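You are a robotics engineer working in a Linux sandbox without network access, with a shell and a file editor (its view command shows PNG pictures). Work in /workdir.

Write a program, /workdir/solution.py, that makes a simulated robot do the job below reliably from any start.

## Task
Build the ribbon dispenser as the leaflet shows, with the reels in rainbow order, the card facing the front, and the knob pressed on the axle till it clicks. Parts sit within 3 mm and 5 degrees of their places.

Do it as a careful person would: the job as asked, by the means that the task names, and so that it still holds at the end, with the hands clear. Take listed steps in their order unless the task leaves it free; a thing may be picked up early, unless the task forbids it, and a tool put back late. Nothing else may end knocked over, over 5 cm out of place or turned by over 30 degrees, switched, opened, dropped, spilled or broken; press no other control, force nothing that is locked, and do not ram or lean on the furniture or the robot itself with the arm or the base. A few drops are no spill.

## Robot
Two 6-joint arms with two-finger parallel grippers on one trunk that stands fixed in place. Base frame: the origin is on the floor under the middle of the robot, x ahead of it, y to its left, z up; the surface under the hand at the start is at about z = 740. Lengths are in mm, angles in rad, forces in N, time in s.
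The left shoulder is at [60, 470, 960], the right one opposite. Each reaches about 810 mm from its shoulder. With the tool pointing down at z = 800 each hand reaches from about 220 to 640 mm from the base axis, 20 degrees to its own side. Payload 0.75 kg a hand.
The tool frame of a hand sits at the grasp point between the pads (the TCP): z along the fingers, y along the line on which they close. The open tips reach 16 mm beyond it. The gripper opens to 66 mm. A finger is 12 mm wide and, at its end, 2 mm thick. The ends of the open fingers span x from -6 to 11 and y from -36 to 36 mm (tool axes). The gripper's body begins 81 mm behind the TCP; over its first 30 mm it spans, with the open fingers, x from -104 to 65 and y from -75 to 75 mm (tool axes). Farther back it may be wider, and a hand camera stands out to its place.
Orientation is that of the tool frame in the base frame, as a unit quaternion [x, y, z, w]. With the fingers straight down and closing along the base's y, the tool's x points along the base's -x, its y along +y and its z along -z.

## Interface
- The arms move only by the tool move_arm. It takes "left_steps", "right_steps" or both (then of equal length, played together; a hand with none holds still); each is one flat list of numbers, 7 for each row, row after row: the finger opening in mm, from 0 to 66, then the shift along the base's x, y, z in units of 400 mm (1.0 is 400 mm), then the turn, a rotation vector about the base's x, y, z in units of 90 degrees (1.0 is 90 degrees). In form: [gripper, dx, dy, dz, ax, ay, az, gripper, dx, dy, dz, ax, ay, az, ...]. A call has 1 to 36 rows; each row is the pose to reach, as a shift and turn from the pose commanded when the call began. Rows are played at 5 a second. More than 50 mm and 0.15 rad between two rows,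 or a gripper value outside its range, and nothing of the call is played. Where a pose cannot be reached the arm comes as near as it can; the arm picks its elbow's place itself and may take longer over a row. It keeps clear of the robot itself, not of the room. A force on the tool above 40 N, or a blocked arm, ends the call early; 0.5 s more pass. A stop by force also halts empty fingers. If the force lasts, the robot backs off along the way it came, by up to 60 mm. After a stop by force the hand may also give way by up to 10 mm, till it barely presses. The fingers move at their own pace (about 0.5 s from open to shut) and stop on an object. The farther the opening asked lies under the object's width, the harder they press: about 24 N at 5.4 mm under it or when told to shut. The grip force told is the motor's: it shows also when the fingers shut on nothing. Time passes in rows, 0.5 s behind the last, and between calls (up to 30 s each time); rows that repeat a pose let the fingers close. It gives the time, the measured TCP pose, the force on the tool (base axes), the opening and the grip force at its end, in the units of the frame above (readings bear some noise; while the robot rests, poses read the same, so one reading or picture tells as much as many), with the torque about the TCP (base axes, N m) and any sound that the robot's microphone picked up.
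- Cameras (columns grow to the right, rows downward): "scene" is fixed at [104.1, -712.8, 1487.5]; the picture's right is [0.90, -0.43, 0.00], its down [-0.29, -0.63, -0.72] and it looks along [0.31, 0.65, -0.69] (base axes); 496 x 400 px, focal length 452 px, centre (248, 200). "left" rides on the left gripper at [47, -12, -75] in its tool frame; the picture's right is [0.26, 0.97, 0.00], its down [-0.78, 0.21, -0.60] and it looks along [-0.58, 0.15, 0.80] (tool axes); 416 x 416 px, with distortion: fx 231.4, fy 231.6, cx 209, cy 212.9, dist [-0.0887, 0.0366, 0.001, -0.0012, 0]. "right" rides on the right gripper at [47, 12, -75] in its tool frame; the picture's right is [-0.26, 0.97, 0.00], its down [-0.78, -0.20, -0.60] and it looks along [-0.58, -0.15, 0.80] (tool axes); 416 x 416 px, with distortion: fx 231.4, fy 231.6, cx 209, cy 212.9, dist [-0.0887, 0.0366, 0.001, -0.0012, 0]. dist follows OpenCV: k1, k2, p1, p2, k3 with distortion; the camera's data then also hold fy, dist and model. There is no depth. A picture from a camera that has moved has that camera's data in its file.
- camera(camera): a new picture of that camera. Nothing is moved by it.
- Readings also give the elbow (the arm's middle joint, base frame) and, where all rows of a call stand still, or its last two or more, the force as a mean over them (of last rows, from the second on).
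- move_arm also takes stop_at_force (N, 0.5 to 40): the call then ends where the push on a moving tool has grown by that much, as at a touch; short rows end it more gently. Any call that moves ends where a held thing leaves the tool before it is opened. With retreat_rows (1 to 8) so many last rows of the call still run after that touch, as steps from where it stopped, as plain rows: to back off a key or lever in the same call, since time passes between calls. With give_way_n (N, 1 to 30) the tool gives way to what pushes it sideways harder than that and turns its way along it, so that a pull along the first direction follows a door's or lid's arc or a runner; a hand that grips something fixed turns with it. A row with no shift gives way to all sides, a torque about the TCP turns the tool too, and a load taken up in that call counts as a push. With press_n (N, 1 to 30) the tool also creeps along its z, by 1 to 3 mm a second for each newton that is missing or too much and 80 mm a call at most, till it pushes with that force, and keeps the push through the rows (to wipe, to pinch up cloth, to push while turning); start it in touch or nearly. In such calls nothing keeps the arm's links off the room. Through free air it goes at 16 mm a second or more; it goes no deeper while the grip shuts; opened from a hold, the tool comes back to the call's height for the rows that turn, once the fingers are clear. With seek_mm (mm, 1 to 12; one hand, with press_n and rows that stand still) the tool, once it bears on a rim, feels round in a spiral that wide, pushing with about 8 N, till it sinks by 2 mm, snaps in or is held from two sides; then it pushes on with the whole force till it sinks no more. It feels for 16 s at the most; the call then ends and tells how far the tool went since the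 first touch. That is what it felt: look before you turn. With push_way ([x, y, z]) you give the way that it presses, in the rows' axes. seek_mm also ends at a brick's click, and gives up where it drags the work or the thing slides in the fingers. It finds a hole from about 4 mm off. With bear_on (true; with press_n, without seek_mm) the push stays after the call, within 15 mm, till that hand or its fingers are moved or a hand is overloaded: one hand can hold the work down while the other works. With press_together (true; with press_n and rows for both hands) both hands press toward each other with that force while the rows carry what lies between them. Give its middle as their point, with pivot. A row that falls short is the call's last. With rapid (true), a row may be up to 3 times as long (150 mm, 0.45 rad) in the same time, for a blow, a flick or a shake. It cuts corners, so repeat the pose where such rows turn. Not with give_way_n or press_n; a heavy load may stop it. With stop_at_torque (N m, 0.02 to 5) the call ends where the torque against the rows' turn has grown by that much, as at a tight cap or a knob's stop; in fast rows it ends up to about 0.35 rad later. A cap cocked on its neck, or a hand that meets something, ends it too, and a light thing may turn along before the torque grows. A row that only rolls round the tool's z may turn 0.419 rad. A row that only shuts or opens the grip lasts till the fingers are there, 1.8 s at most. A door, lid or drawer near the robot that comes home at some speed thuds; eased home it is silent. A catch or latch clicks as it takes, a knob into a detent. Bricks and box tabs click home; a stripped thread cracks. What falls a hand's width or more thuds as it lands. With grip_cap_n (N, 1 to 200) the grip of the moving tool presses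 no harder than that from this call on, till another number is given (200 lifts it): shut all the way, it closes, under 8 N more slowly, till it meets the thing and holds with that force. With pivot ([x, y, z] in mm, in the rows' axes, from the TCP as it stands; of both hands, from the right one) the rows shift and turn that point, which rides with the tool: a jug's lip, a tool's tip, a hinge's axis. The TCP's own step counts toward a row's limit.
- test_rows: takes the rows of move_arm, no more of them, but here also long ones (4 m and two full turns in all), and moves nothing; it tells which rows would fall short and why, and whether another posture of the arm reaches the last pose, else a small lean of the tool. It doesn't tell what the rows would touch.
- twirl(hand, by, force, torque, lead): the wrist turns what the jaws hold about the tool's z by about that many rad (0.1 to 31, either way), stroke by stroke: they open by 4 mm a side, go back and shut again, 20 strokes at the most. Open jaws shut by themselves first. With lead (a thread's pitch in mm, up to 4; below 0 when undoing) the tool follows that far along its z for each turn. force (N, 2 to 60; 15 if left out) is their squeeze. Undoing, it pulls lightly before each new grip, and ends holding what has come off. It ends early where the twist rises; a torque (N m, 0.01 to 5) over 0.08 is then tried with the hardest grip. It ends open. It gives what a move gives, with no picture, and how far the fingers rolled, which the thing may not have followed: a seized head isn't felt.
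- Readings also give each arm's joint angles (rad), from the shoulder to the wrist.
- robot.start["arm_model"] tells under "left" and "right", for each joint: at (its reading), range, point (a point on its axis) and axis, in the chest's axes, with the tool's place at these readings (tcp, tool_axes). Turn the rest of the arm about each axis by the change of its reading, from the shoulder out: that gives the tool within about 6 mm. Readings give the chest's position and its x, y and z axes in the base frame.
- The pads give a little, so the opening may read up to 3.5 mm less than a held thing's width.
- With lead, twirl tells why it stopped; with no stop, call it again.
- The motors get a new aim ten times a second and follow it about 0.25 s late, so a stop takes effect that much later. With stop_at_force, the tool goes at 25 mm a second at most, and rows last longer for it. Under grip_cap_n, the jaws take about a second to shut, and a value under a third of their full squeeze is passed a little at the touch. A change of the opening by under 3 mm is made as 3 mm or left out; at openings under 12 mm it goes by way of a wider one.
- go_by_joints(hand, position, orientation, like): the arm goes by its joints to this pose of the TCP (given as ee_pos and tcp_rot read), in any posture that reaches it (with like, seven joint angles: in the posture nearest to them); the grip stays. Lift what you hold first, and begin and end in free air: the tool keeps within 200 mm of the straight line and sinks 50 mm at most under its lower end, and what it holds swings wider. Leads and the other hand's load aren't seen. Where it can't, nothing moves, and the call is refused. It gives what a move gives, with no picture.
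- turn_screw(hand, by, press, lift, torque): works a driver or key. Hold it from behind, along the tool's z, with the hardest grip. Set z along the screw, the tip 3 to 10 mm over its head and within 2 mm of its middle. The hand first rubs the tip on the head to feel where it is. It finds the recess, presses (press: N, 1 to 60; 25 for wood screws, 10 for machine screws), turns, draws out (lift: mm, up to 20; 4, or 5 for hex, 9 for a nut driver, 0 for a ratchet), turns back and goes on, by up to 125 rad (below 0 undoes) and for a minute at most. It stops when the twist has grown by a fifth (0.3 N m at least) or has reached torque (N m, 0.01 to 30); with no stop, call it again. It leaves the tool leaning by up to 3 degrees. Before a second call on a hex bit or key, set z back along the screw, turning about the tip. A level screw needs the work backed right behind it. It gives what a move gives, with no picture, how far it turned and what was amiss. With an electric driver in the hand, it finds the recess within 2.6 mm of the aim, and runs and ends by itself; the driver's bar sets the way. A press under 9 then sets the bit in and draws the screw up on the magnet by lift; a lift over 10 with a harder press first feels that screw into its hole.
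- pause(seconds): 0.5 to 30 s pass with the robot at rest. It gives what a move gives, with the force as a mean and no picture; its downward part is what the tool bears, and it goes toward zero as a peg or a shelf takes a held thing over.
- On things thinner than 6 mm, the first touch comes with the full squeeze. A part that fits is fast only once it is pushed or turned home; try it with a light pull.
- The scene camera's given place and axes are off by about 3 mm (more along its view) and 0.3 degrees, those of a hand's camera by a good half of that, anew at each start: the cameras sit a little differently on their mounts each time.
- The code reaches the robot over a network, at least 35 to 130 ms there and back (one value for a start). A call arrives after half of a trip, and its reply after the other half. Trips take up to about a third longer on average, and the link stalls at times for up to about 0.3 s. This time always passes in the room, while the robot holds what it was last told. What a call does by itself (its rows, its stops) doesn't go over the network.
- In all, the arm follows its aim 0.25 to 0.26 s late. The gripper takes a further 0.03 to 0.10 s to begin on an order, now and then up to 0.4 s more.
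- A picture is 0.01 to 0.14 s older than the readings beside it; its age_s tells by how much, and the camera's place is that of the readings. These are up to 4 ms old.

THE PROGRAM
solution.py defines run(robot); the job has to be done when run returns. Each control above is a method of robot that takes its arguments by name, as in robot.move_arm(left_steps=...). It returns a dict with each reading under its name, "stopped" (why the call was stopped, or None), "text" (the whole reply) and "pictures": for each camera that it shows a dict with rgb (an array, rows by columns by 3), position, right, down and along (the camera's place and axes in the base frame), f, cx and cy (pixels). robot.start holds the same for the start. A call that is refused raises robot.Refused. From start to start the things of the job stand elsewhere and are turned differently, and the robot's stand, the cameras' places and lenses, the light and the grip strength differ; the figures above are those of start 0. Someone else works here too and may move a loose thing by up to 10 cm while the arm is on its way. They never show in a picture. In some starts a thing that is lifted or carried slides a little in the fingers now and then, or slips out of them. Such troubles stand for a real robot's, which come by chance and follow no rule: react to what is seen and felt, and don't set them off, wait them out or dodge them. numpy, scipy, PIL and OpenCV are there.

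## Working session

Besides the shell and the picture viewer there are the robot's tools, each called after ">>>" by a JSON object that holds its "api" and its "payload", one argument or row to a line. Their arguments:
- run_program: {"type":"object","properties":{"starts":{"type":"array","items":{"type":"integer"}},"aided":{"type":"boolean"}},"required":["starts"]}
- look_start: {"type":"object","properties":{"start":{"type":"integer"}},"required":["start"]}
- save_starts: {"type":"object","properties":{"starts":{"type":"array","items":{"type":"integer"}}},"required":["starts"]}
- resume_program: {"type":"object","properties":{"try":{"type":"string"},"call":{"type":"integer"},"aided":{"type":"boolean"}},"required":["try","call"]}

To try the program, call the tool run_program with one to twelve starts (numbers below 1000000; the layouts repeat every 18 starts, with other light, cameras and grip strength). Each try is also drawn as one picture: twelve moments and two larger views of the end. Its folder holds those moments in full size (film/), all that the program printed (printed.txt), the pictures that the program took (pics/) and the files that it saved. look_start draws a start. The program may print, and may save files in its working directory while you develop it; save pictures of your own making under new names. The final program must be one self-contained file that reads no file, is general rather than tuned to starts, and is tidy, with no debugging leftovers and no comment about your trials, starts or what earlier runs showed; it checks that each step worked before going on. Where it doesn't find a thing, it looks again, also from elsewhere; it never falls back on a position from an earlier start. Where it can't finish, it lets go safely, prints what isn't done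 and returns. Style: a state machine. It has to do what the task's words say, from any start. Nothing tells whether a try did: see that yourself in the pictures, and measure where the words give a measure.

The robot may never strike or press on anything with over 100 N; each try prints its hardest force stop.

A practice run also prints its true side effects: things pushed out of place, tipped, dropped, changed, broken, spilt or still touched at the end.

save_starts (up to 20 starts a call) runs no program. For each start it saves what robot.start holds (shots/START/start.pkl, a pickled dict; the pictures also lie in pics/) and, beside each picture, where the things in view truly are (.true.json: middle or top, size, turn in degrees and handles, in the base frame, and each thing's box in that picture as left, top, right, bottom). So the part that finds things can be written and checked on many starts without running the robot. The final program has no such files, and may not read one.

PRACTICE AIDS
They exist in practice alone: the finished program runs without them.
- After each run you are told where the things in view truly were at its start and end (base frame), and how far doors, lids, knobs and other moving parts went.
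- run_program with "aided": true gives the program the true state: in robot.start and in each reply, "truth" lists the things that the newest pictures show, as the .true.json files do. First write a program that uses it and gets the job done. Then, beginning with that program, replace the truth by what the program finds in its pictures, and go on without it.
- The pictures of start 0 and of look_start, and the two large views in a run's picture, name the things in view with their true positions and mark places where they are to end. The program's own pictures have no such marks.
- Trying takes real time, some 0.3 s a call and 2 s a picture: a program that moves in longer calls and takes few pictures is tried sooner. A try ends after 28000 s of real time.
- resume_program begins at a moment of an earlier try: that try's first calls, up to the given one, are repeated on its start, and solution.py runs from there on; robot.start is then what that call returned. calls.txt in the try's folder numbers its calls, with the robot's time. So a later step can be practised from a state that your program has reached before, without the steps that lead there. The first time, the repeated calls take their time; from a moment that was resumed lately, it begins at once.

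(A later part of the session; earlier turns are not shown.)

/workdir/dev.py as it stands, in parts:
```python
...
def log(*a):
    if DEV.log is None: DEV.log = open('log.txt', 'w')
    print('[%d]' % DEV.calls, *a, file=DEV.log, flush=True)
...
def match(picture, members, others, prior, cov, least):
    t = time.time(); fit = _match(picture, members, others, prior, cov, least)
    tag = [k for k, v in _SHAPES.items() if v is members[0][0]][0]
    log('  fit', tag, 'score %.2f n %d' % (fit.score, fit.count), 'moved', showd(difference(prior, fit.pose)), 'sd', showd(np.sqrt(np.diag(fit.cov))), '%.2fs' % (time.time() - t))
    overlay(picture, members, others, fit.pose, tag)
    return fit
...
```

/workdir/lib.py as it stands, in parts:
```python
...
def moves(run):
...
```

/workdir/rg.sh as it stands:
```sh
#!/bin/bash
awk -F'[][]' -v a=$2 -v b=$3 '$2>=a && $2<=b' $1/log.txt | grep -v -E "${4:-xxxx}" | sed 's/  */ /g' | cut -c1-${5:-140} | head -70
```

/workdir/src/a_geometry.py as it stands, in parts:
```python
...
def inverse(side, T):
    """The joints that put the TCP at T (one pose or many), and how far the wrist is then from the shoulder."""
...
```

```bash
cd /workdir; ./rg.sh runs/037_start36 1176 1312 'fit STAND|fit LEFT|fit RIGHT|travel|glide' 130 | cut -c1-120 | awk 'NR<=200' | grep -v "TIP [0-9]" | tail -32; ls runs/037_start36/ov | awk -F_ '$1>=1112 && $1<=1300' | grep KNOB | tr '\n' ' '
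```

```text
[1207] grip left 66.0 -> 65.8 0.1 hand moved [ 0.2 -0.2 0. ] r[-0. 0. 0.]
[1229] ===== choose knob t=1442 real 800
[1229] ===== seek knob t=1442 real 800
[1238] hunt True [512.3 124.4 760. ] 11.7s
[1238] FOUND [514.5 135.9 751. ] r[ 3.3 -7.9 -108.5]
[1238] ===== pick_up knob t=1459 real 818
[1238] PICK 25 -123.67406896591662 left 22 30 8 [517.6 144.8 749.7] r[125.9 87.2 -29.7]
[1241] fit KNOB score 0.73 n 73 moved [ 0.1 0.2 -0.2] r[-0. 0.3 0.1] sd [0.9 0.2 0.8] r[1.5 0.9 0.8] 0.10s
[1244] fit KNOB score 0.71 n 68 moved [ 0.3 0.2 -0.1] r[-0. 0.1 -0. ] sd [1. 0.2 0.7] r[1.5 0.9 0.7] 0.10s
[1251] grip left 0 -> 20.6 33.1 hand moved [ 1.6 -0.5 0.2] r[ 0. -0.3 -0. ]
[1256] fit KNOB score 0.59 n 43 moved [-0.9 -0. 0.2] r[0. 0.5 0. ] sd [0.5 0.1 0.3] r[0.4 0.6 0.3] 0.09s
[1256] ===== choose knob t=1492 real 827
[1256] ===== mount_knob knob t=1492 real 827
[1260] fit KNOB score 0.62 n 48 moved [1. 0. 0.7] r[-0. 0.2 -0. ] sd [0.6 0.6 0.6] r[0.7 2.6 0.7] 0.11s
[1262] fit KNOB score 0.54 n 45 moved [-0.9 -0. -0.7] r[ 0. -0.1 0. ] sd [0.4 0.1 0.3] r[0.3 0.5 0.3] 0.10s
[1262] fit KNOB score 0.63 n 48 moved [-0. -0.2 -0.3] r[ 0. -0. -0.] sd [0.4 0.5 0.4] r[0.7 0.6 0.7] 0.11s
[1267] fit AXLE score 0.82 n 85 moved [ 0.4 -0.4 0.1] r[ 0. 0.1 -0.1] sd [0.5 0.2 0.6] r[1.5 0.8 0.8] 0.02s
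[1270] fit AXLE score 0.77 n 81 moved [0.1 0.1 0.1] r[ 0. -0. -0.4] sd [0.4 0.2 0.5] r[1.5 0.8 0.8] 0.08s
[1278] grip right 0 -> 20.6 32.5 hand moved [0.9 0.2 0.2] r[-0. -0.2 -0. ]
[1281] fit KNOB score 0.54 n 45 moved [-0.9 -0. -0.5] r[ 0. -0.2 0. ] sd [0.4 0.1 0.3] r[0.3 0.5 0.3] 0.07s
[1281] fit KNOB score 0.00 n 0 moved [ 0. -0. -0.] r[-0. -0. 0.] sd [0.7 0.7 0.7] r[0.7 0.7 0.7] 0.00s
[1289] fit KNOB score 0.55 n 45 moved [-0.8 0. -0.5] r[-0. -0.2 0. ] sd [0.4 0.1 0.3] r[0.3 0.5 0.3] 0.12s
[1289] fit KNOB score 0.00 n 0 moved [ 0. -0. -0.] r[-0. -0. -0.] sd [0.7 0.7 0.7] r[0.7 0.7 0.7] 0.00s
[1290] TIP [-21.6 -0.2 0.3]
[1291] TIP [-19.7 0.6 -0.3]
[1292] TIP [-15.5 -0.5 -0.6] right [117.7 21.2 36. ]
[1293] TIP [-15.4 1.3 -1.5] right [117.7 21.4 36. ]
[1294] TIP [-15.4 1.8 -2. ] right [117.9 21.6 35.9]
[1294] ===== press knob t=1534 real 857
[1312] TIP eased [ 1.7 4.1 -2.1] right [110.5 24.2 33.4] [-9.1 -6.6 2.9] [-1.1 1.3 5.2]
[1312] TROUBLE the knob did not click
[1312] ===== recover knob t=1555 real 889
1113_410_KNOB.jpg 1113_411_KNOB.jpg 1121_414_KNOB.jpg 1121_415_KNOB.jpg 1180_420_KNOB.jpg 1206_425_KNOB.jpg 1241_441_KNOB.jpg 1244_442_KNOB.jpg 1256_443_KNOB.jpg 1260_445_KNOB.jpg 1262_448_KNOB.jpg 1262_449_KNOB.jpg 1281_456_KNOB.jpg 1281_457_KNOB.jpg 1289_460_KNOB.jpg 1289_461_KNOB.jpg 
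```

```bash
cd /workdir; o=runs/037_start36/ov; python3 mont.py tmp/m.png 3 1 6 $o/1113_410_KNOB.jpg $o/1241_441_KNOB.jpg $o/1244_442_KNOB.jpg $o/1256_443_KNOB.jpg $o/1262_449_KNOB.jpg $o/1289_460_KNOB.jpg; cat mont.py | head -20
```

```text
import sys, numpy as np, cv2, glob
from PIL import Image
def mont(files,out,cols=3,scale=1.5,rot=False):
    ims=[]
    for f in files:
        im=np.array(Image.open(f).convert('RGB'))
        if rot: im=im[::-1,::-1].copy()
        im=cv2.resize(im,None,fx=scale,fy=scale,interpolation=cv2.INTER_CUBIC)
        cv2.putText(im,f.split('/')[-1][:-4],(5,18),0,0.6,(255,0,255),2)
        ims.append(im)
    h=max(i.shape[0] for i in ims); w=max(i.shape[1] for i in ims)
    rows=-(-len(ims)//cols)
    M=np.zeros((rows*h,cols*w,3),np.uint8)
    for k,im in enumerate(ims): M[k//cols*h:k//cols*h+im.shape[0],k%cols*w:k%cols*w+im.shape[1]]=im
    Image.fromarray(M).save(out)
if __name__=='__main__':
    mont(sys.argv[5:],sys.argv[1],int(sys.argv[2]),float(sys.argv[3]),sys.argv[4]=='r')
```

View /workdir/tmp/m.png

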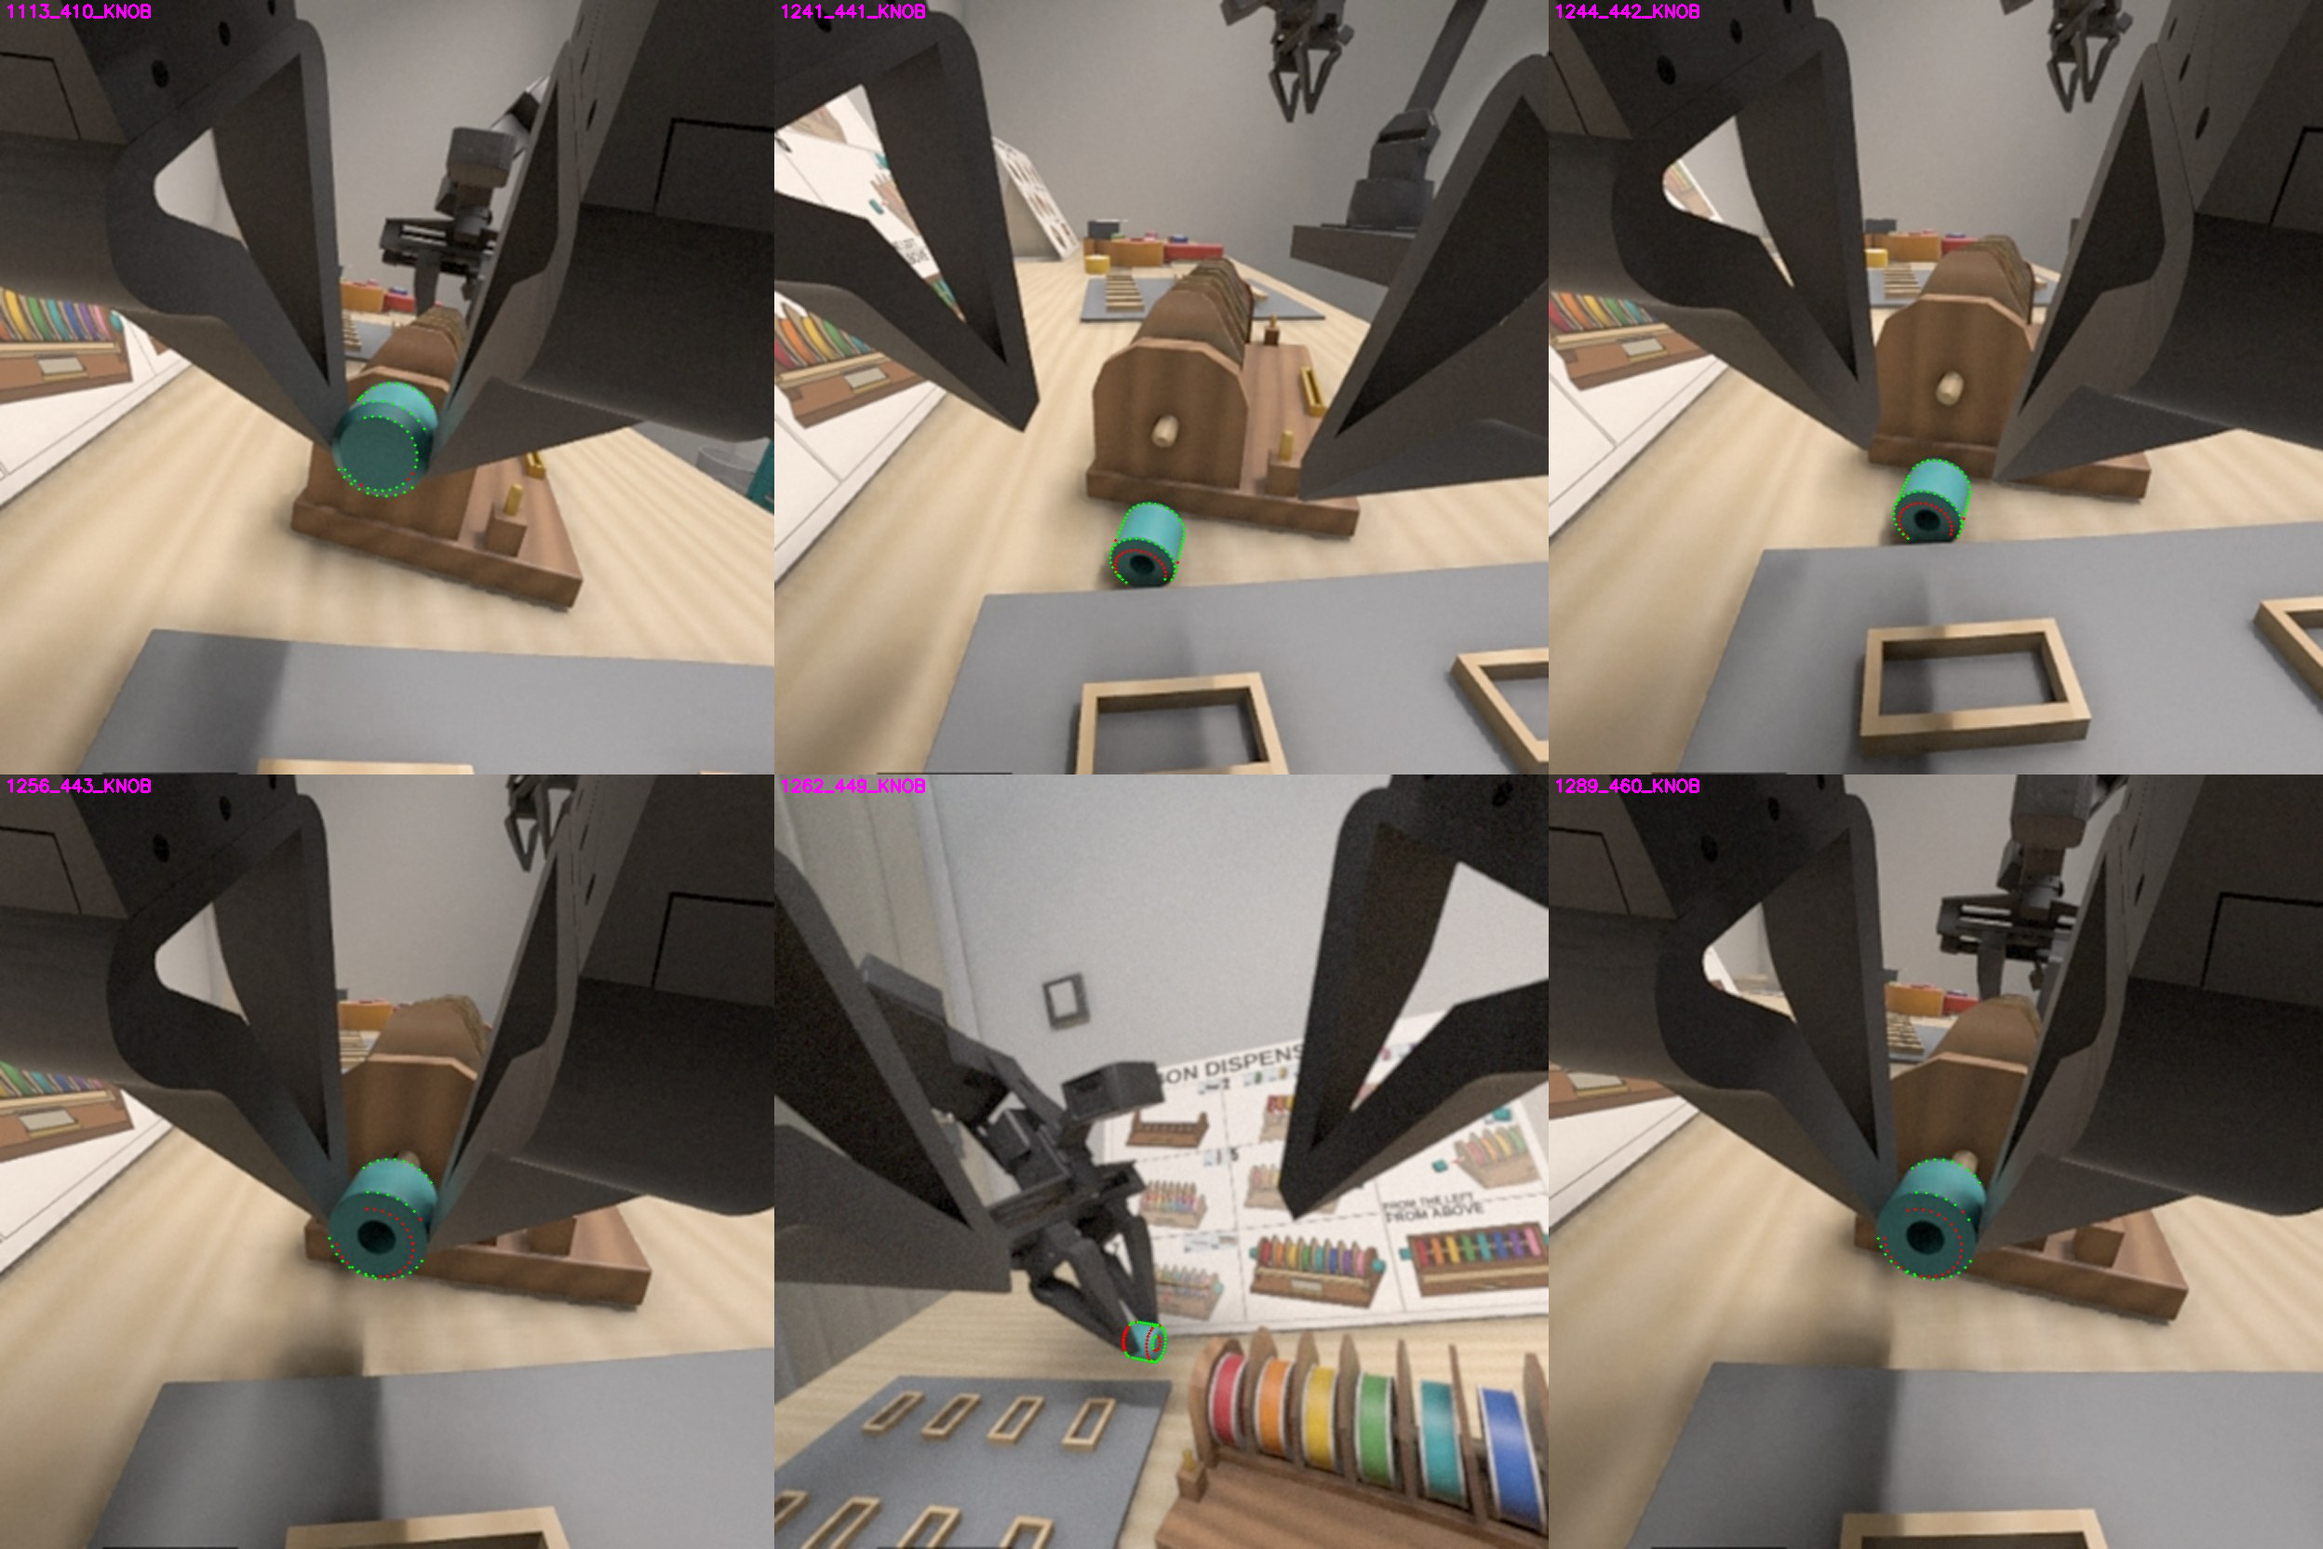

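```bash
cd /workdir; cat dev.py; cat lib.py | head -40; sed -n 100,180p src/a_geometry.py
```

```text
# ================================================================ DEV ONLY
import os, sys, time, pickle, types, traceback
np.set_printoptions(suppress=True, linewidth=220, precision=1)
_mod = types.ModuleType('sol'); sys.modules['sol'] = _mod
for _k, _v in list(globals().items()):
    if isinstance(_v, type) and _v.__module__ == __name__ or _k in ('Edges', 'Fit', 'Grip'):
        _v.__module__ = 'sol'; setattr(_mod, _k, _v)
_SHAPES = {k: v for k, v in globals().items() if isinstance(v, (Shape, Kind))}
class DEV:
    calls = 0; log = None; rec = []; n = 0; t = 0; truth = {}; overlay = True
def log(*a):
    if DEV.log is None: DEV.log = open('log.txt', 'w')
    print('[%d]' % DEV.calls, *a, file=DEV.log, flush=True)
def show(T):
    return '%s r%s' % (np.round(T[:3, 3], 1), np.round(rotation_vector(T) / DEG, 1))
def showd(d):
    return '%s r%s' % (np.round(d[3:], 1), np.round(d[:3] / DEG, 1))
class Spy:
    def __init__(s, robot):
        s.r = robot; s.start = robot.start; s.Refused = robot.Refused
    def __getattr__(s, name):
        def call(**k):
            DEV.calls += 1
            r = getattr(s.r, name)(**k)
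            q = dict(r); q['pictures'] = {c: {a: b for a, b in p.items() if a != 'rgb'} for c, p in r.get('pictures', {}).items()}
            DEV.rec.append((DEV.calls, name, k, q)); DEV.t = r.get('t', DEV.t)
            for th in r.get('truth') or []: DEV.truth.setdefault(th['name'], {})[0] = th
            extra = [l for l in r['text'].split('\n') if not l.startswith(('t:', 'left_', 'right_', 'chest', 'left joints', 'right joints', 'stops so far'))]
            if name != 'camera' and (extra or r['stopped']): log('REPLY', name, (r['stopped'] or '')[:100], '|', ' / '.join(l for l in extra if not l.startswith('stopped'))[:400])
            return r
        return call
class _P(pickle.Pickler):
    def persistent_id(s, o):
        if isinstance(o, Spy): return 'robot'
        if isinstance(o, (Shape, Kind)): return [k for k, v in _SHAPES.items() if v is o][0]
class _U(pickle.Unpickler):
    def persistent_load(s, k): return DEV.robot if k == 'robot' else _SHAPES[k]
def checkpoint(job, tag):
    os.makedirs('ck', exist_ok=True)
    with open('ck/%d.pkl' % DEV.calls, 'wb') as f: _P(f).dump(job)
    log('=====', tag, 't=%.0f' % DEV.t, 'real %.0f' % (time.time() - DEV.t0))
def overlay(picture, members, others, T, tag):
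    if not DEV.overlay: return
    os.makedirs('ov', exist_ok=True); S = 2
    im = cv2.resize((255 * (picture.image / 255) ** 0.7).astype(np.uint8), None, fx=S, fy=S, interpolation=cv2.INTER_CUBIC)
    e = picture.visible(members, T, others)
    if len(e.points):
        off, st, w, J = picture.measure(e, T, 2)
        for p, ok in zip(picture.project(apply(T, e.points)), (np.abs(off) < 1) & (st > 1)):
            cv2.circle(im, tuple(int(v) for v in np.rint(((p + .5) * S - .5) * 8)), 8, (0, 255, 0) if ok else (255, 0, 0), -1, 16, 3)
    DEV.n += 1
    cv2.imwrite('ov/%04d_%d_%s.jpg' % (DEV.calls, DEV.n, tag.replace(' ', '')), im[::-1, ::-1, ::-1], [1, 88])
_match = match
def match(picture, members, others, prior, cov, least):
    t = time.time(); fit = _match(picture, members, others, prior, cov, least)
    tag = [k for k, v in _SHAPES.items() if v is members[0][0]][0]
    log('  fit', tag, 'score %.2f n %d' % (fit.score, fit.count), 'moved', showd(difference(prior, fit.pose)), 'sd', showd(np.sqrt(np.diag(fit.cov))), '%.2fs' % (time.time() - t))
    overlay(picture, members, others, fit.pose, tag)
    return fit
_search = Scene.search
def _s(self, arm, picture, name):
    t = time.time(); ok = _search(self, arm, picture, name); T = self.survey.place(name)
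    log('  search', arm.name, name, ok, np.r_[T[:3, 3], yaw_of(T) / DEG], '%.2fs' % (time.time() - t))
    parts, members = self.group(name)
    overlay(picture, members, self.obstacles(arm.camera, parts, name), inv(arm.camera) @ T, 'search' + name)
    return ok
Scene.search = _s
_hunt = Scene.hunt
def _h(self, part, shots, spot):
    global match
    t = time.time(); keep, match = match, _match
    if DEV.overlay:
        with open('hunt_%d.pkl' % DEV.calls, 'wb') as f: _P(f).dump((self, part, shots, spot))
    ok = _hunt(self, part, shots, spot); match = keep
    log('  hunt', ok, spot, '%.1fs' % (time.time() - t))
    for camera, picture in shots: overlay(picture, [(part.shape, np.eye(4))], self.obstacles(camera, [part]), inv(camera) @ part.at, 'hunt')
    return ok
Scene.hunt = _h
Part.grip = None
_play = Rig.play
def _pl(self, paths, **o):
    r = _play(self, paths, **o); DEV.rec[-1][3]['_cmd'] = {a.name: a.command for a in self.arms}
    return r
Rig.play = _pl
_glide = Arm.glide
def _g(self, goal, *a, **k):
    h = self.hand; r = _glide(self, goal, *a, **k); rep = self.rig.reply
    log('  glide', self.name, 'by', offset(h, goal)[3:], 'err', showd(offset(goal, self.hand)), 'lead', offset(self.reading, self.command)[3:], 'F', np.array(rep[self.name + '_wrist_force']), 'w', self.width)
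    return r
Arm.glide = _g
_travel = Arm.travel
def _t(self, goal, *a, **k):
    r = _travel(self, goal, *a, **k)
    log('  travel', self.name, goal[:3, 3], 'margin %d' % margin(self.side, goal), 'err', showd(offset(goal, self.hand)))
    return r
Arm.travel = _t
_grip = Arm.grip
def _gr(self, opening, *a, **k):
    h = self.hand; r = _grip(self, opening, *a, **k)
    log('  grip', self.name, opening, '->', self.width, self.rig.reply[self.name + '_finger_force'], 'hand moved', showd(offset(h, self.hand)))
    return r
Arm.grip = _gr
_enter = Job.enter
def _e(self, state):
    self.dev_state = state.__name__; checkpoint(self, state.__name__ + ' ' + (self.todo[0].name if getattr(self, 'todo', None) else ''))
    if STOP and STOP(self, state.__name__): log('STOP'); return None
    return _enter(self, state)
Job.enter = _e
def run(robot):
    DEV.t0 = time.time(); DEV.robot = robot = Spy(robot)
    try:
        if RESUME:
            DEV.calls = int(os.path.basename(RESUME)[:-4])
            job = _U(open(RESUME, 'rb')).load(); state = getattr(job, FIRST or job.dev_state)
        else:
            job = Job(robot); state = job.look_around
        DEV.job = job
        job.run(state)
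        if AFTER: AFTER(job)
    except Exception:
        print(traceback.format_exc()[-400:]); log(traceback.format_exc())
    finally:
        pickle.dump(DEV.rec, open('rec.pkl', 'wb'))
        print('calls', DEV.calls, 'sim %.0f s, real %.0f s' % (DEV.t, time.time() - DEV.t0))
RESUME = FIRST = STOP = AFTER = None
Job.troubles = 0
import pickle,time,json,sys,glob,os
exec('\n'.join(open(f).read() for f in sorted(glob.glob('/workdir/src/*.py'))))
np.set_printoptions(suppress=True,linewidth=200,precision=1)
def readT(r,n): return pose(Rotation.from_quat(r[n+'_tcp_rot']).as_matrix(),r[n+'_ee_pos'])
def moves(run):
    "(call, arm, side, cmd, read before, read after, reply, kwargs)"
    rec=pickle.load(open(run+'/rec.pkl','rb')); st=int(run.split('start')[1])
    out=[]; cmd={}; prev={}
    for c,name,k,r in rec:
        if name!='move_arm': continue
        for n,side in (('left',1),('right',-1)):
            if n+'_steps' in k and '_cmd' in r and n in prev: out.append((c,n,side,r['_cmd'][n],prev[n],readT(r,n),r,k))
            prev[n]=readT(r,n)
    return out

def carried(cov, T):
    """The covariance of a pose that lies at T in a frame whose own pose has the given covariance."""
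    J = np.zeros((6, 6))
    J[:3, :3] = J[3:, 3:] = T[:3, :3].T
    J[3:, :3] = T[:3, :3].T @ np.cross(np.eye(3), T[:3, 3]).T
    return J @ cov @ J.T


def hand_turn(heading, tilt):
    """Fingers down and tilted towards the heading, which is also where the camera looks."""
    return turn(Z * heading) @ turn(Y * (np.pi - tilt))


# ---------------------------------------------------------------- kinematics of an arm

UPPER_ARM, FOREARM, WRIST_TO_TCP, ELBOW_BEND = 305.9, 300.0, 199.7, 0.1974
JOINT_LOW = np.array([-3.05, -1.81, 0.04, -3.05, 0.25, -3.05])
JOINT_HIGH = np.array([3.05, 1.22, 3.10, 3.05, 2.19, 3.05])
FLANGE, TCP_TO_TIPS = turn(Y * np.pi / 2), shift(2.8, 0, 16)
EASY_REACH, TRUNK_FRONT, TRUNK_TOP = 588.0, 162.0, 862.0

# The hand's frame has the tool's axes, with its origin between the finger tips.  These balls cover the open hand.
HAND_BALLS = np.array([(0, s * y, z, radius) for s in (-1, 1) for y, z, radius in ((38, -12, 14), (47, -48, 26), (50, -100, 32))]
                      + [(0, 0, -100, 32), (46, 0, -95, 24), (-72, 0, -138, 42), (0, 0, -145, 40), (0, 0, -185, 40)], float)
ARM_RADII = np.r_[HAND_BALLS[:, 3], [45] * 12]


def shoulder(side):
    return np.array([60.0, 470.0 * side, 960.0])


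def forward(side, q):
    elbow = shift(*shoulder(side)) @ turn(Z * q[0]) @ turn(Y * (q[1] + ELBOW_BEND)) @ shift(z=UPPER_ARM)
    wrist = elbow @ turn(Y * (q[2] - ELBOW_BEND - np.pi / 2)) @ shift(FOREARM)
    return wrist @ turn(X * q[3]) @ turn(Y * q[4]) @ turn(X * q[5]) @ shift(WRIST_TO_TCP) @ FLANGE


def inverse(side, T):
    """The joints that put the TCP at T (one pose or many), and how far the wrist is then from the shoulder."""
    across, closing, along = T[..., :3, 0], T[..., :3, 1], T[..., :3, 2]
    x, y, z = np.moveaxis(T[..., :3, 3] - WRIST_TO_TCP * along - shoulder(side), -1, 0)
    stretch = np.sqrt(x * x + y * y + z * z)
    d = np.clip(stretch, 20, UPPER_ARM + FOREARM - 0.01)
    waist, lean = np.arctan2(y, x), np.arctan2(np.hypot(x, y), z)
    upper = lean - np.arccos((UPPER_ARM ** 2 + d * d - FOREARM ** 2) / (2 * UPPER_ARM * d)) - ELBOW_BEND
    fore = lean + np.arccos((FOREARM ** 2 + d * d - UPPER_ARM ** 2) / (2 * FOREARM * d))
    ahead = np.stack([np.cos(waist) * np.sin(fore), np.sin(waist) * np.sin(fore), np.cos(fore)], -1)
    left = np.stack([-np.sin(waist), np.cos(waist), 0 * waist], -1)
    roll = np.arctan2(dot(left, along), -dot(np.cross(ahead, left), along))
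    pitch = np.arccos(np.clip(dot(ahead, along), -1, 1))
    return np.stack([waist, upper, fore - upper, roll, pitch, np.arctan2(dot(ahead, closing), -dot(ahead, across))], -1), stretch


def hand_balls(T):
    return HAND_BALLS[:, :3] @ np.swapaxes(T[..., :3, :3], -1, -2) + T[..., None, :3, 3]


def arm_balls(side, T):
    """The middles of balls that cover an arm whose hand is at T (one pose or many)."""
    tcp = T @ inv(TCP_TO_TIPS)
    waist, lean = np.moveaxis(inverse(side, tcp)[0][..., :2] + (0, ELBOW_BEND), -1, 0)
    upper = UPPER_ARM * np.stack([np.cos(waist) * np.sin(lean), np.sin(waist) * np.sin(lean), np.cos(lean)], -1)
    elbow, wrist = shoulder(side) + upper, tcp[..., :3, 3] - WRIST_TO_TCP * tcp[..., :3, 2]
    return np.concatenate([hand_balls(T), np.linspace(wrist, elbow, 8, axis=-2),
                           np.linspace(elbow, elbow - upper, 6, axis=-2)[..., 1:5, :]], -2)


def apart(side, T, other):
    """The gap between an arm whose hand is at T (one pose or many) and the other arm."""
    gaps = norm(arm_balls(side, T)[..., None, :] - arm_balls(-side, other)[..., None, :, :], axis=-1)
    return (gaps - ARM_RADII - ARM_RADII[:, None]).min((-1, -2))


def margin(side, T):
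    """By how many mm the finger tips are within easy reach at T.  A joint near its limit counts as no reach."""
    q, stretch = inverse(side, T @ inv(TCP_TO_TIPS))
    free = np.minimum(q - JOINT_LOW, JOINT_HIGH - q).min(-1) - 0.12
    balls = hand_balls(T)
    trunk = (np.maximum(balls[..., 0] - TRUNK_FRONT, balls[..., 2] - TRUNK_TOP) - HAND_BALLS[:, 3]).min(-1)
    return np.min([EASY_REACH - stretch, stretch - 240, free * 300, trunk - 10], 0)
```

```bash
cd /workdir; cat > t50.py <<'E'
from lib import *
run,a,b,arm=sys.argv[1],int(sys.argv[2]),int(sys.argv[3]),sys.argv[4]
np.set_printoptions(precision=0,formatter={'float':lambda v:'%5.0f'%v})
for c,n,side,cmd,r0,r1,r,k in moves(run):
    if a<=c<=b and n==arm:
        qc,q0,q1=(inverse(side,T)[0] for T in (cmd,r0,r1))
        print(c,'dq',(q1-q0)*1000,'lead',(qc-q1)*1000)
E
python3 t50.py runs/037_start36 1114 1132 left; python3 t50.py runs/037_start41 963 979 right
```

```text
1114 dq [  -10    19    -9   -16    -6    12] lead [   -7   -11    -5    -5   -12     3]
1115 dq [   -7    11    -3    -1   -28     6] lead [   -3   -13     2   -11    -4     9]
1116 dq [    0     6     1   -11    -5    13] lead [   -4   -10     6    -7    -7     6]
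1117 dq [   -4    14     1    -0   -15     8] lead [   -2   -13     8    -9    -3     6]
1118 dq [    0    11     4    -4    -9     8] lead [   -2   -13     6   -10    -1     4]
1122 dq [  -11     2     0     3    -2   -10] lead [   -2   -17     4    -5    -4    -1]
1123 dq [   -4     0    -2     2     2    -8] lead [   -4   -18     4    -6   -10    -0]
1124 dq [   -3    -0     1    -1    -8    -3] lead [   -3   -20     3    -5    -7     0]
1125 dq [   -2     1    -0    -1     0    -4] lead [   -3   -22     2    -4    -8     3]
1126 dq [   -0     0    -1     0    -2     3] lead [   -3   -24     1    -4    -8    -0]
1127 dq [   -0    -0     1    -0    -0     0] lead [   -4   -26    -0    -3    -8    -2]
1128 dq [   -0    -0     0    -0    -0    -0] lead [   -6   -27    -2    -2    -8    -4]
1129 dq [   -7    -0     1     5    -7    -2] lead [   -1   -28    -5    -7    -2    -4]
1130 dq [   -1    -0     1    -1    -1   -10] lead [   -4   -28    -9    -8    -1     0]
1131 dq [   -0     0    -2     2    -3    -2] lead [  -12   -28   -13   -12     1    -2]
1132 dq [   -0    -1     1    -1    -3    -6] lead [  -23   -27   -21   -15     2    -2]
963 dq [   -0     7    16    17   -45   -25] lead [   -4    -3    -5     9     2    -6]
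964 dq [   -5    24     3     9   -11   -20] lead [   -2   -10     3     5    -7     2]
965 dq [   -0     9    17     2   -29    -4] lead [   -2    -5    -2     5    -4    -0]
966 dq [    0    17     6     3   -20    -9] lead [   -2    -3    -5     5    -2    -1]
967 dq [   -0    21     1     4   -19   -12] lead [   -2    -3    -6     5    -0     0]
968 dq [   16     0     9     4   -15    12] lead [    3    -8    -7     5     3     4]
972 dq [   27     2     1    -2    -2    22] lead [    1   -13   -10     4     0     4]
973 dq [    2     0    -8     1    -3     9] lead [    3   -19    -2     3     0    -1]
974 dq [    4    -0     4     0    -1    -0] lead [    3   -23    -2     2    -0    -0]
975 dq [    2     0     1    -1    -1     2] lead [    3   -26    -1     4    -1    -2]
976 dq [    1    -1     6    -0    -6    -4] lead [    3   -29    -5     4     4     1]
977 dq [   -0    -1     3     0    -2    -1] lead [    4   -32    -9     5     7     4]
978 dq [    4    -1     1    -0     2     2] lead [    1   -35   -12     5     7     5]
979 dq [   -0     1    -4     2     8     5] lead [    2   -39   -10     5    -0     2]
```

```bash
cd /workdir; for d in runs/035_start* runs/037_start*; do echo -n "${d##*/}: "; grep -E "TIP .* stand" $d/log.txt | sed 's/  */ /g; s/\[ /[/g' | awk '{gsub(/[][]/,""); printf "%s%.0f/%.0f", (NR>1?" ":""), $3, -$4; if ($5*$5+$6*$6>9) printf "(%.0f,%.0f)", $5,$6}' | sed -E 's/^(.{0,30}).* (1[67][0-9]\/1[67][0-9].*)$/\1.. \2/' | cut -c1-260; echo; done
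```

```text
035_start23: 7/5 23/23 41/41 59/58 76/77 95.. 167/167 185/185 203/202 220/220

035_start24: 
035_start25: 7/7 25/25 43/42 60/61 79/81 99.. 171/171 189/189 207/207 225/223

035_start26: 7/-1(-1,-4) 7/7 25/26 44/44 62.. 169/170 188/188 206/202 220/212(3,-1) 226/223

035_start27: 7/7 25/25 43/44 62/62 80/79 97.. 169/170 188/188 206/206 224/223

035_start28: 7/6 24/25 43/43 61/61 79/79 97.. 168/168 186/186 204/204 222/221

035_start29: 7/7 25/26 44/43 61/61 79/79 97.. 169/169 187/188 206/206 224/224

035_start30: 7/8(-0,3) 26/26 44/44 62/63 81.. 172/172 190/192 210/209 226/224

037_start31: 7/8 26/25 43/42 60/61 79/80 98.. 172/174 192/194 212/209(-3,0) 226/214(3,-7) 226/213(3,-8) 226/215 226/213(3,-3) 226/215(0,-3) 226/214 226/213(6,-3) 226/214 226/213(2,-6) 226/213 226/217 226/218 226/218 226/217 226/218 226/218 226/218 226/218 226/212(1,-6) 223

037_start32: 7/9 27/27(-1,3) 45/45 63/64(0,.. 171/171 189/188 206/205 223/224

037_start33: 7/6 24/25 43/42 60/62 79/80 98.. 171/172 190/189 207/207 225/224

037_start34: 
037_start35: 7/7 25/25 43/44 62/62 80/81 99/99 117/118 136/125 136/137 155/156 174/180(3,-3) 198/199 217/203 216/202 217/213(3,-0) 226/222(4,-0)

037_start36: 7/6 24/24 42/42 60/60 77/78 96.. 167/168 186/187 205/206(3,0) 224/222

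037_start37: 7/6 24/25 43/44 62/64 82/82 10.. 175/175 193/192 210/210 226/223

037_start38: 7/7 25/24 42/41 59/59 77/77 95.. 168/168 186/186 204/204 222/216(2,-4) 226/212(2,8) 226/216(4,-15) 226/218 226/223(-7,-10)

037_start39: 7/7 25/26 44/44 62/62 80/80 98.. 172/171 189/189 207/207 225/224

037_start40: 7/8 26/26 44/45 63/63 81/82 10.. 173/172 190/190 208/208 226/222

037_start41: 7/7 25/25 43/41 59/58 76/76 94.. 168/168 186/186 204/203 221/221

037_start42: 7/7 25/26 43/44 62/63 81/82 10.. 173/174 192/193 211/209 226/224
```

```bash
cd /workdir; grep -E "TIP .* stand|TROUBLE" runs/037_start31/log.txt | sed 's/  */ /g; s/\.[0-9]\{5,\}//; s/ 741.7//; s/r\[ 0. 0. /r[/' | cut -c1-80 | head -48
```

```text
[963] TIP 7 [-7.7 -0.1 0.8] stand [ 365.8 -117.1 742. ] r[-58.1]
[969] TIP 25 [-24.7 0.8 -0.6] stand [ 365.9 -116.9 742. ] r[-58.]
[975] TIP 42 [-41.6 -0.6 0.4] stand [ 365.3 -116.4 742. ] r[-58.1]
[981] TIP 59 [-61. 0.4 -0.8] stand [ 366. -117. 742.] r[-58.1]
[987] TIP 79 [-79.5 0.9 -0.5] stand [ 365.4 -116.5 742. ] r[-58.1]
[993] TIP 97 [-98.2 0. -0.2] stand [ 365.3 -116.6 742. ] r[-58.1]
[999] TIP 116 [-116.9 -0.1 0.3] stand [ 365.3 -116.4 742. ] r[-58.1]
[1005] TIP 134 [-135.6 -0.3 0.1] stand [ 365.2 -116.5 742. ] r[-58.]
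[1011] TIP 153 [-154.3 -0.4 2. ] stand [ 365.1 -116.3 742. ] r[-58.]
[1017] TIP 172 [-173.6 -0.1 1.9] stand [ 365. -116.4 742. ] r[-58.]
[1023] TIP 191 [-194.2 1. 1.3] stand [ 367. -118.7 742. ] r[-57.8]
[1029] TIP 212 [-209.1 -3.3 0.2] stand [ 366.7 -116.3 742. ] r[-58.6]
[1035] TIP 226.0 [-214.2 3. -6.9] stand [ 365.2 -115.7 742. ] r[-57.9]
[1045] TIP 226.0 [-212.8 3.4 -8. ] stand [ 361.1 -107.5 742. ] r[-57.6]
[1055] TIP 226.0 [-214.7 -1.5 -1.2] stand [353.9 -95.1 742. ] r[-57.3]
[1065] TIP 226.0 [-213.3 3.3 -2.9] stand [346.8 -85.6 742. ] r[-56.]
[1075] TIP 226.0 [-215.4 0.1 -3.3] stand [341.6 -77.7 742. ] r[-55.7]
[1085] TIP 226.0 [-213.5 0.4 0.8] stand [333.5 -67.9 742.1] r[-54.8]
[1095] TIP 226.0 [-213.3 5.7 -3.3] stand [330.8 -62.6 742.1] r[-54.5]
[1105] TIP 226.0 [-213.5 0.8 -1.2] stand [318.7 -54. 742.1] r[-53.4]
[1115] TIP 226.0 [-213.4 1.7 -5.6] stand [307.9 -44.6 742.1] r[-52.2]
[1125] TIP 226.0 [-213.4 1.4 -0.6] stand [299.4 -36.3 742.1] r[-51.2]
[1129] TROUBLE the axle does not go through
[1155] TIP 226.0 [-217.2 -0.3 -2.5] stand [294.4 -33.8 742.1] r[-51.6]
[1165] TIP 226.0 [-218. 0.5 -1. ] stand [290.4 -32.9 742.1] r[-52.9]
[1175] TIP 226.0 [-217.7 -0.1 -1. ] stand [285.3 -31. 742.1] r[-54.1]
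[1185] TIP 226.0 [-216.9 1.3 -1.4] stand [280.4 -27.7 742.1] r[-55.8]
[1195] TIP 226.0 [-217.6 0.1 -0.7] stand [276.8 -27.9 742.1] r[-57.2]
[1205] TIP 226.0 [-217.6 0.2 2.2] stand [270.5 -26.9 742.1] r[-59.1]
[1215] TIP 226.0 [-217.5 2.4 -0.7] stand [265.9 -23.6 742.1] r[-61.1]
[1225] TIP 226.0 [-217.5 -0. 0.4] stand [260.6 -22.7 742.1] r[-62.7]
[1235] TIP 226.0 [-212.2 1. -6.2] stand [252.5 -17.8 742.1] r[-64.5]
[1245] TIP 222 [-216.5 -0.3 -1. ] stand [246.5 -16.5 742.1] r[-66.]
[1249] TROUBLE the axle does not go through
[1278] TIP 226.0 [-217. 1.5 0.2] stand [244.2 -16.5 742.1] r[-67.5]
[1288] TIP 226.0 [-216.5 -0.2 -4. ] stand [239.1 -14. 742.1] r[-69.1]
[1298] TIP 226.0 [-217.6 -0.4 0.2] stand [235.3 -11.6 742.2] r[-71.2]
[1308] TIP 226.0 [-212.2 2.7 -2.8] stand [229. -6.6 742.2] r[-73.3]
[1318] TIP 226.0 [-212.3 -0.6 -2.1] stand [225.9 -5.4 742.2] r[-75.1]
[1328] TIP 226.0 [-212.7 -0.2 0. ] stand [223.6 -5.1 742.2] r[-76.7]
[1338] TIP 226.0 [-212.9 1.6 -3.9] stand [221.5 -1.5 742.2] r[-78.4]
[1348] TIP 226.0 [-212.6 -1.4 -2. ] stand [219.4 3.9 742.2] r[-79.2]
[1358] TIP 226.0 [-216. -0.6 -4.6] stand [217.7 4.7 742.2] r[-80.7]
[1368] TIP 226.0 [-215.5 -1.3 -2.8] stand [216.5 11. 742.2] r[-81.6]
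[1372] TROUBLE the axle does not go through
```

```bash
cd /workdir; ./rg.sh runs/037_start31 1017 1045 'fit STAND' 135; o=runs/037_start31/ov; python3 mont.py tmp/m.png 3 0.55 n $(ls $o/1023_*AXLE* $o/1035_*AXLE* $o/1165_*AXLE* | sort -t_ -k4,4 | head -6)
```

```text
[1017] fit AXLE score 0.81 n 67 moved [0.1 0. 0.1] r[-0. 0.2 0. ] sd [0.4 0.1 0.3] r[0.3 0.5 0.2] 0.02s
[1017] fit AXLE score 0.77 n 42 moved [-0.2 0.1 -0.2] r[-0. 0. -0.] sd [0.5 0.4 0.3] r[0.7 0.7 0.6] 0.20s
[1017] TIP 172.29219725598554 [-173.6 -0.1 1.9] stand [ 365. -116.4 742. ] r[ 0. 0. -58.]
[1018] glide right by [-3.6 4.7 -0.2] err [-0.6 0.1 1. ] r[-0. -0.2 -0.2] lead [ 6.2 3.2 19.1] F [ 6. 2.8 -4.7] w 20.5
[1019] glide right by [-2.6 5. -1. ] err [-0.4 -0.4 0.5] r[-0.1 -0.1 -0.2] lead [ 6.4 3.7 19.1] F [12.5 3.7 -4.4] w 20.5
[1020] glide right by [-2.7 5.5 -0.5] err [ 0.4 -0.4 0.4] r[ 0. -0.2 -0.1] lead [ 5.8 4. 19. ] F [11.9 2.8 -3.6] w 20.5
[1023] fit AXLE score 0.78 n 51 moved [ 0.1 -0. 0.1] r[-0. 0.1 -0. ] sd [0.4 0.1 0.3] r[0.3 0.5 0.2] 0.19s
[1023] fit AXLE score 0.66 n 19 moved [0.5 0.2 0.9] r[-0. 0. 0.1] sd [0.6 0.5 0.4] r[0.7 0.8 0.6] 0.14s
[1023] TIP 191.5653805373879 [-194.2 1. 1.3] stand [ 367. -118.7 742. ] r[ 0. 0. -57.8]
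[1024] glide right by [-2.8 5.3 -0.9] err [-0.8 1.5 1.3] r[-0.1 0.1 0. ] lead [ 6.7 2.4 17.9] F [ 6.1 1.9 -3.6] w 20.5
[1025] glide right by [-2.4 3.6 -1.3] err [ 1.2 -0.9 0.5] r[-0.1 -0.1 0.2] lead [ 5.1 4.1 18. ] F [11.7 1.2 -3.9] w 20.5
[1026] glide right by [-4.4 5.9 -0.5] err [ 1.9 -2. 0.1] r[-0.1 -0.2 -0.2] lead [ 3.8 5.6 18.2] F [12.2 2.4 -2.5] w 20.5
[1029] fit AXLE score 0.72 n 41 moved [ 0.2 -0. -0.4] r[ 0. 0.1 -0. ] sd [0.4 0.1 0.3] r[0.3 0.5 0.3] 0.06s
[1029] fit AXLE score 0.18 n 85 moved [0.5 1. 2.7] r[-0.1 9.2 -3.5] sd [0.3 0.6 0.6] r[0.7 0.3 0.6] 0.05s
[1029] TIP 212.21624262385154 [-209.1 -3.3 0.2] stand [ 366.7 -116.3 742. ] r[ 0. 0. -58.6]
[1030] glide right by [-3.3 5. -0.1] err [ 0.8 -1.4 0.2] r[ 0.1 -0.3 0.4] lead [ 3.9 6.2 18. ] F [11.1 1.4 -1.5] w 20.5
[1031] glide right by [-3.9 6.5 -0.2] err [-0.6 1.9 0.4] r[ 0.1 -0.2 0.3] lead [ 4.9 3.7 17.8] F [ 8.4 1.9 -4. ] w 20.5
[1032] glide right by [-1.9 2.3 -0.4] err [ 1.2 -1.1 0.5] r[-0.1 -0.1 0.2] lead [ 3.3 5.7 17.4] F [ 7.2 0.2 -2.5] w 20.5
[1035] fit AXLE score 0.71 n 41 moved [ 0.2 -0. -0.1] r[ 0. -0.1 -0.1] sd [0.4 0.1 0.3] r[0.3 0.5 0.3] 0.05s
[1035] fit AXLE score 0.74 n 26 moved [ 8. -0.6 0.9] r[ 0. -1.9 2. ] sd [0.1 0.6 0.6] r[0.7 0.5 0.6] 0.23s
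[1035] TIP 226.0 [-214.2 3. -6.9] stand [ 365.2 -115.7 742. ] r[ 0. 0. -57.9]
[1036] glide right by [ 6. -10.3 -1.4] err [-4.4 3.5 1.7] r[-0.2 0.2 -0.6] lead [ 4.5 -0.3 3.2] F [-8.5 -3.6 2.3] w 20.5
[1039] fit AXLE score 0.37 n 43 moved [-1.9 -0.5 2.2] r[ 0.1 -1.2 -0.1] sd [0.5 0.1 0.3] r[0.3 0.5 0.3] 0.07s
[1039] fit AXLE score 0.00 n 7 moved [ 0.1 -0.5 -0.4] r[ 0.1 0.1 -0.1] sd [0.6 0.5 0.6] r[0.7 0.7 0.7] 0.09s
[1040] glide right by [-2.3 5.6 -1.7] err [ 2.5 -4.1 1.4] r[ 0.3 0.1 -0.3] lead [0.5 5.1 2.4] F [ 1.9 -2. 6.3] w 20.5
[1041] glide right by [-5.7 9.2 -1.4] err [ 5.9 -7.8 1.2] r[ 0.2 -0.2 -0.3] lead [-4.1 10.9 1.8] F [ 5.8 -6.9 12. ] w 20.5
[1042] glide right by [-8.8 12.5 -1.3] err [ 4.1 -1.1 0.7] r[-0.1 -0.3 -0.4] lead [-6.1 9. 1.6] F [ 3.8 -5.7 7.4] w 20.5
[1045] fit AXLE score 0.43 n 40 moved [-2.1 -0.4 2.6] r[ 0.1 -1. -0.1] sd [0.5 0.1 0.3] r[0.3 0.6 0.3] 0.13s
[1045] fit AXLE score 0.74 n 18 moved [ 1.7 -0.2 -0.4] r[ 0. -1.5 1.2] sd [0.1 0.6 0.7] r[0.7 0.5 0.5] 0.16s
[1045] TIP 226.0 [-212.8 3.4 -8. ] stand [ 361.1 -107.5 742. ] r[ 0. 0. -57.6]
```

View /workdir/tmp/m.png

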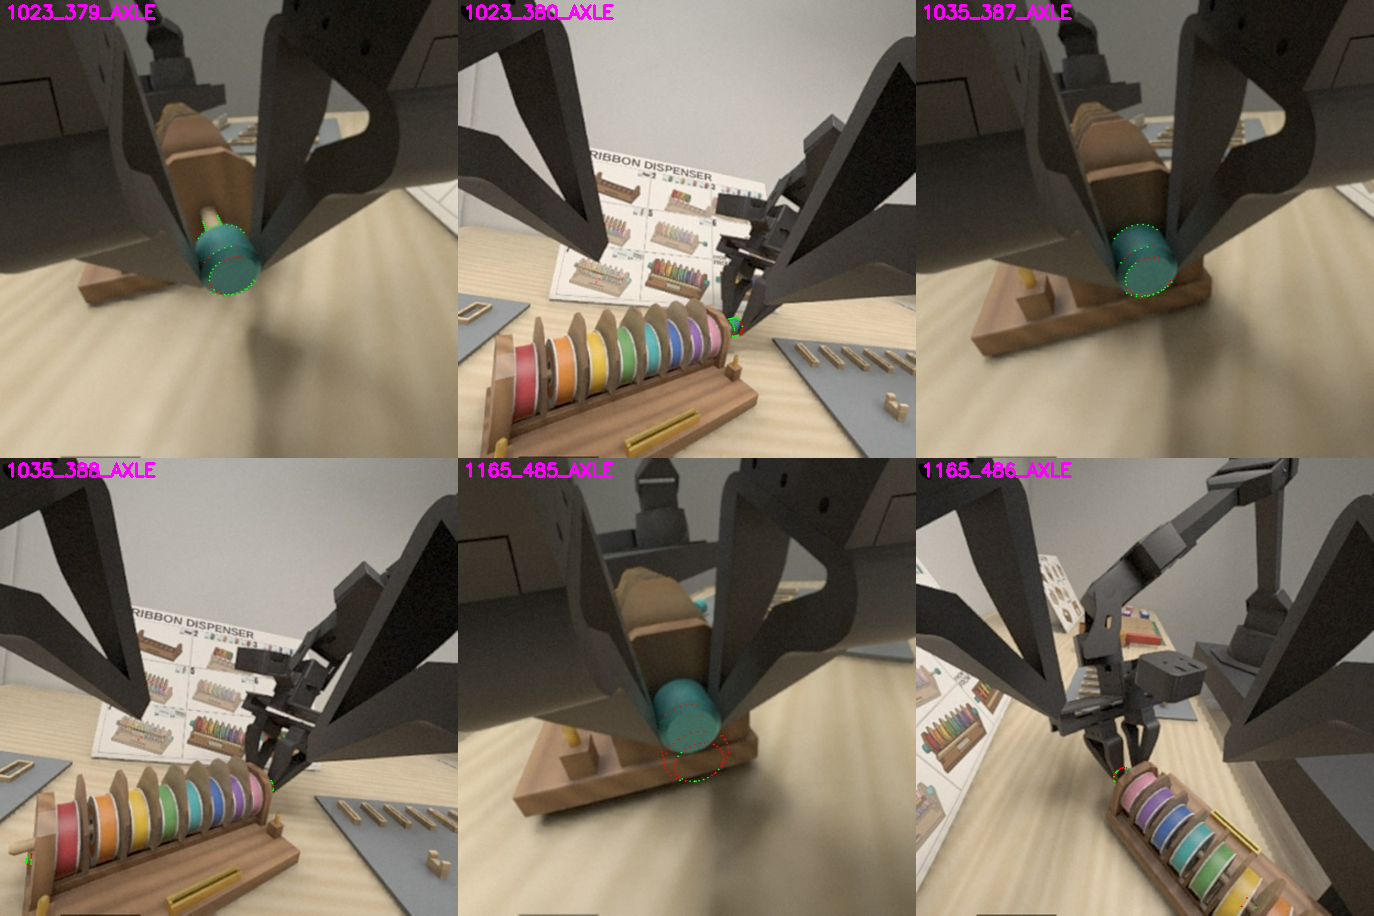

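```bash
cd /workdir; cat > t51.py <<'E'
import re,glob,sys,numpy as np,collections
pat=re.compile(r'\[(\d+)\]\s+fit (\w+) score ([\d.-]+) n (\d+) moved \[([^\]]*)\] r\[([^\]]*)\]')
low=collections.Counter(); tot=collections.Counter()
for d in sorted(glob.glob('runs/03[57]_start*')):
    F=[]
    for l in open(d+'/log.txt'):
        m=pat.match(l)
        if m and m[2] not in('STAND','LEFT_MAT','RIGHT_MAT'):
            F.append((int(m[1]),m[2],float(m[3]),int(m[4]),np.array(m[5].split(),float),np.array(m[6].split(),float)))
    for i,f in enumerate(F):
        wit=i>0 and F[i-1][0]==f[0]; own=i+1<len(F) and F[i+1][0]==f[0]
        if own:
            tot[f[1]]+=1; low[f[1]]+=f[2]<0.58
        if wit and f[2]>0.58 and (np.linalg.norm(f[4])>2.5 or np.linalg.norm(f[5])>4) and not (d[-2:]=='31' and f[0]>1040):
            print(d[5:],f[0],f[1],'own %.2f wit %.2f n %d'%(F[i-1][2],f[2],f[3]),f[4],f[5],'next own %.2f'%F[min(i+1,len(F)-1)][2])
print(tot,low)
E
python3 t51.py | tail -40
```

```text
035_start29 1231 CARD own 0.76 wit 0.62 n 70 [ 0.1 -1.  -3.1] [-0.3  0.1 -0.1] next own 0.85
037_start31 1035 AXLE own 0.71 wit 0.74 n 26 [ 8.  -0.6  0.9] [ 0.  -1.9  2. ] next own 0.37
037_start38 1080 AXLE own 0.84 wit 0.81 n 29 [ 6.  -1.1  0.7] [ 0.1 -0.9  3. ] next own 0.59
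037_start38 1090 AXLE own 0.65 wit 0.83 n 19 [ 7.3 -0.1  2.2] [ 0.   2.1 -0. ] next own 0.25
Counter({'REEL': 468, 'DIVIDER': 381, 'AXLE': 352, 'CARD': 63, 'KNOB': 57, 'BAR': 54}) Counter({'AXLE': 63, 'KNOB': 3, 'CARD': 2, 'REEL': 1, 'DIVIDER': 0, 'BAR': 0})
```

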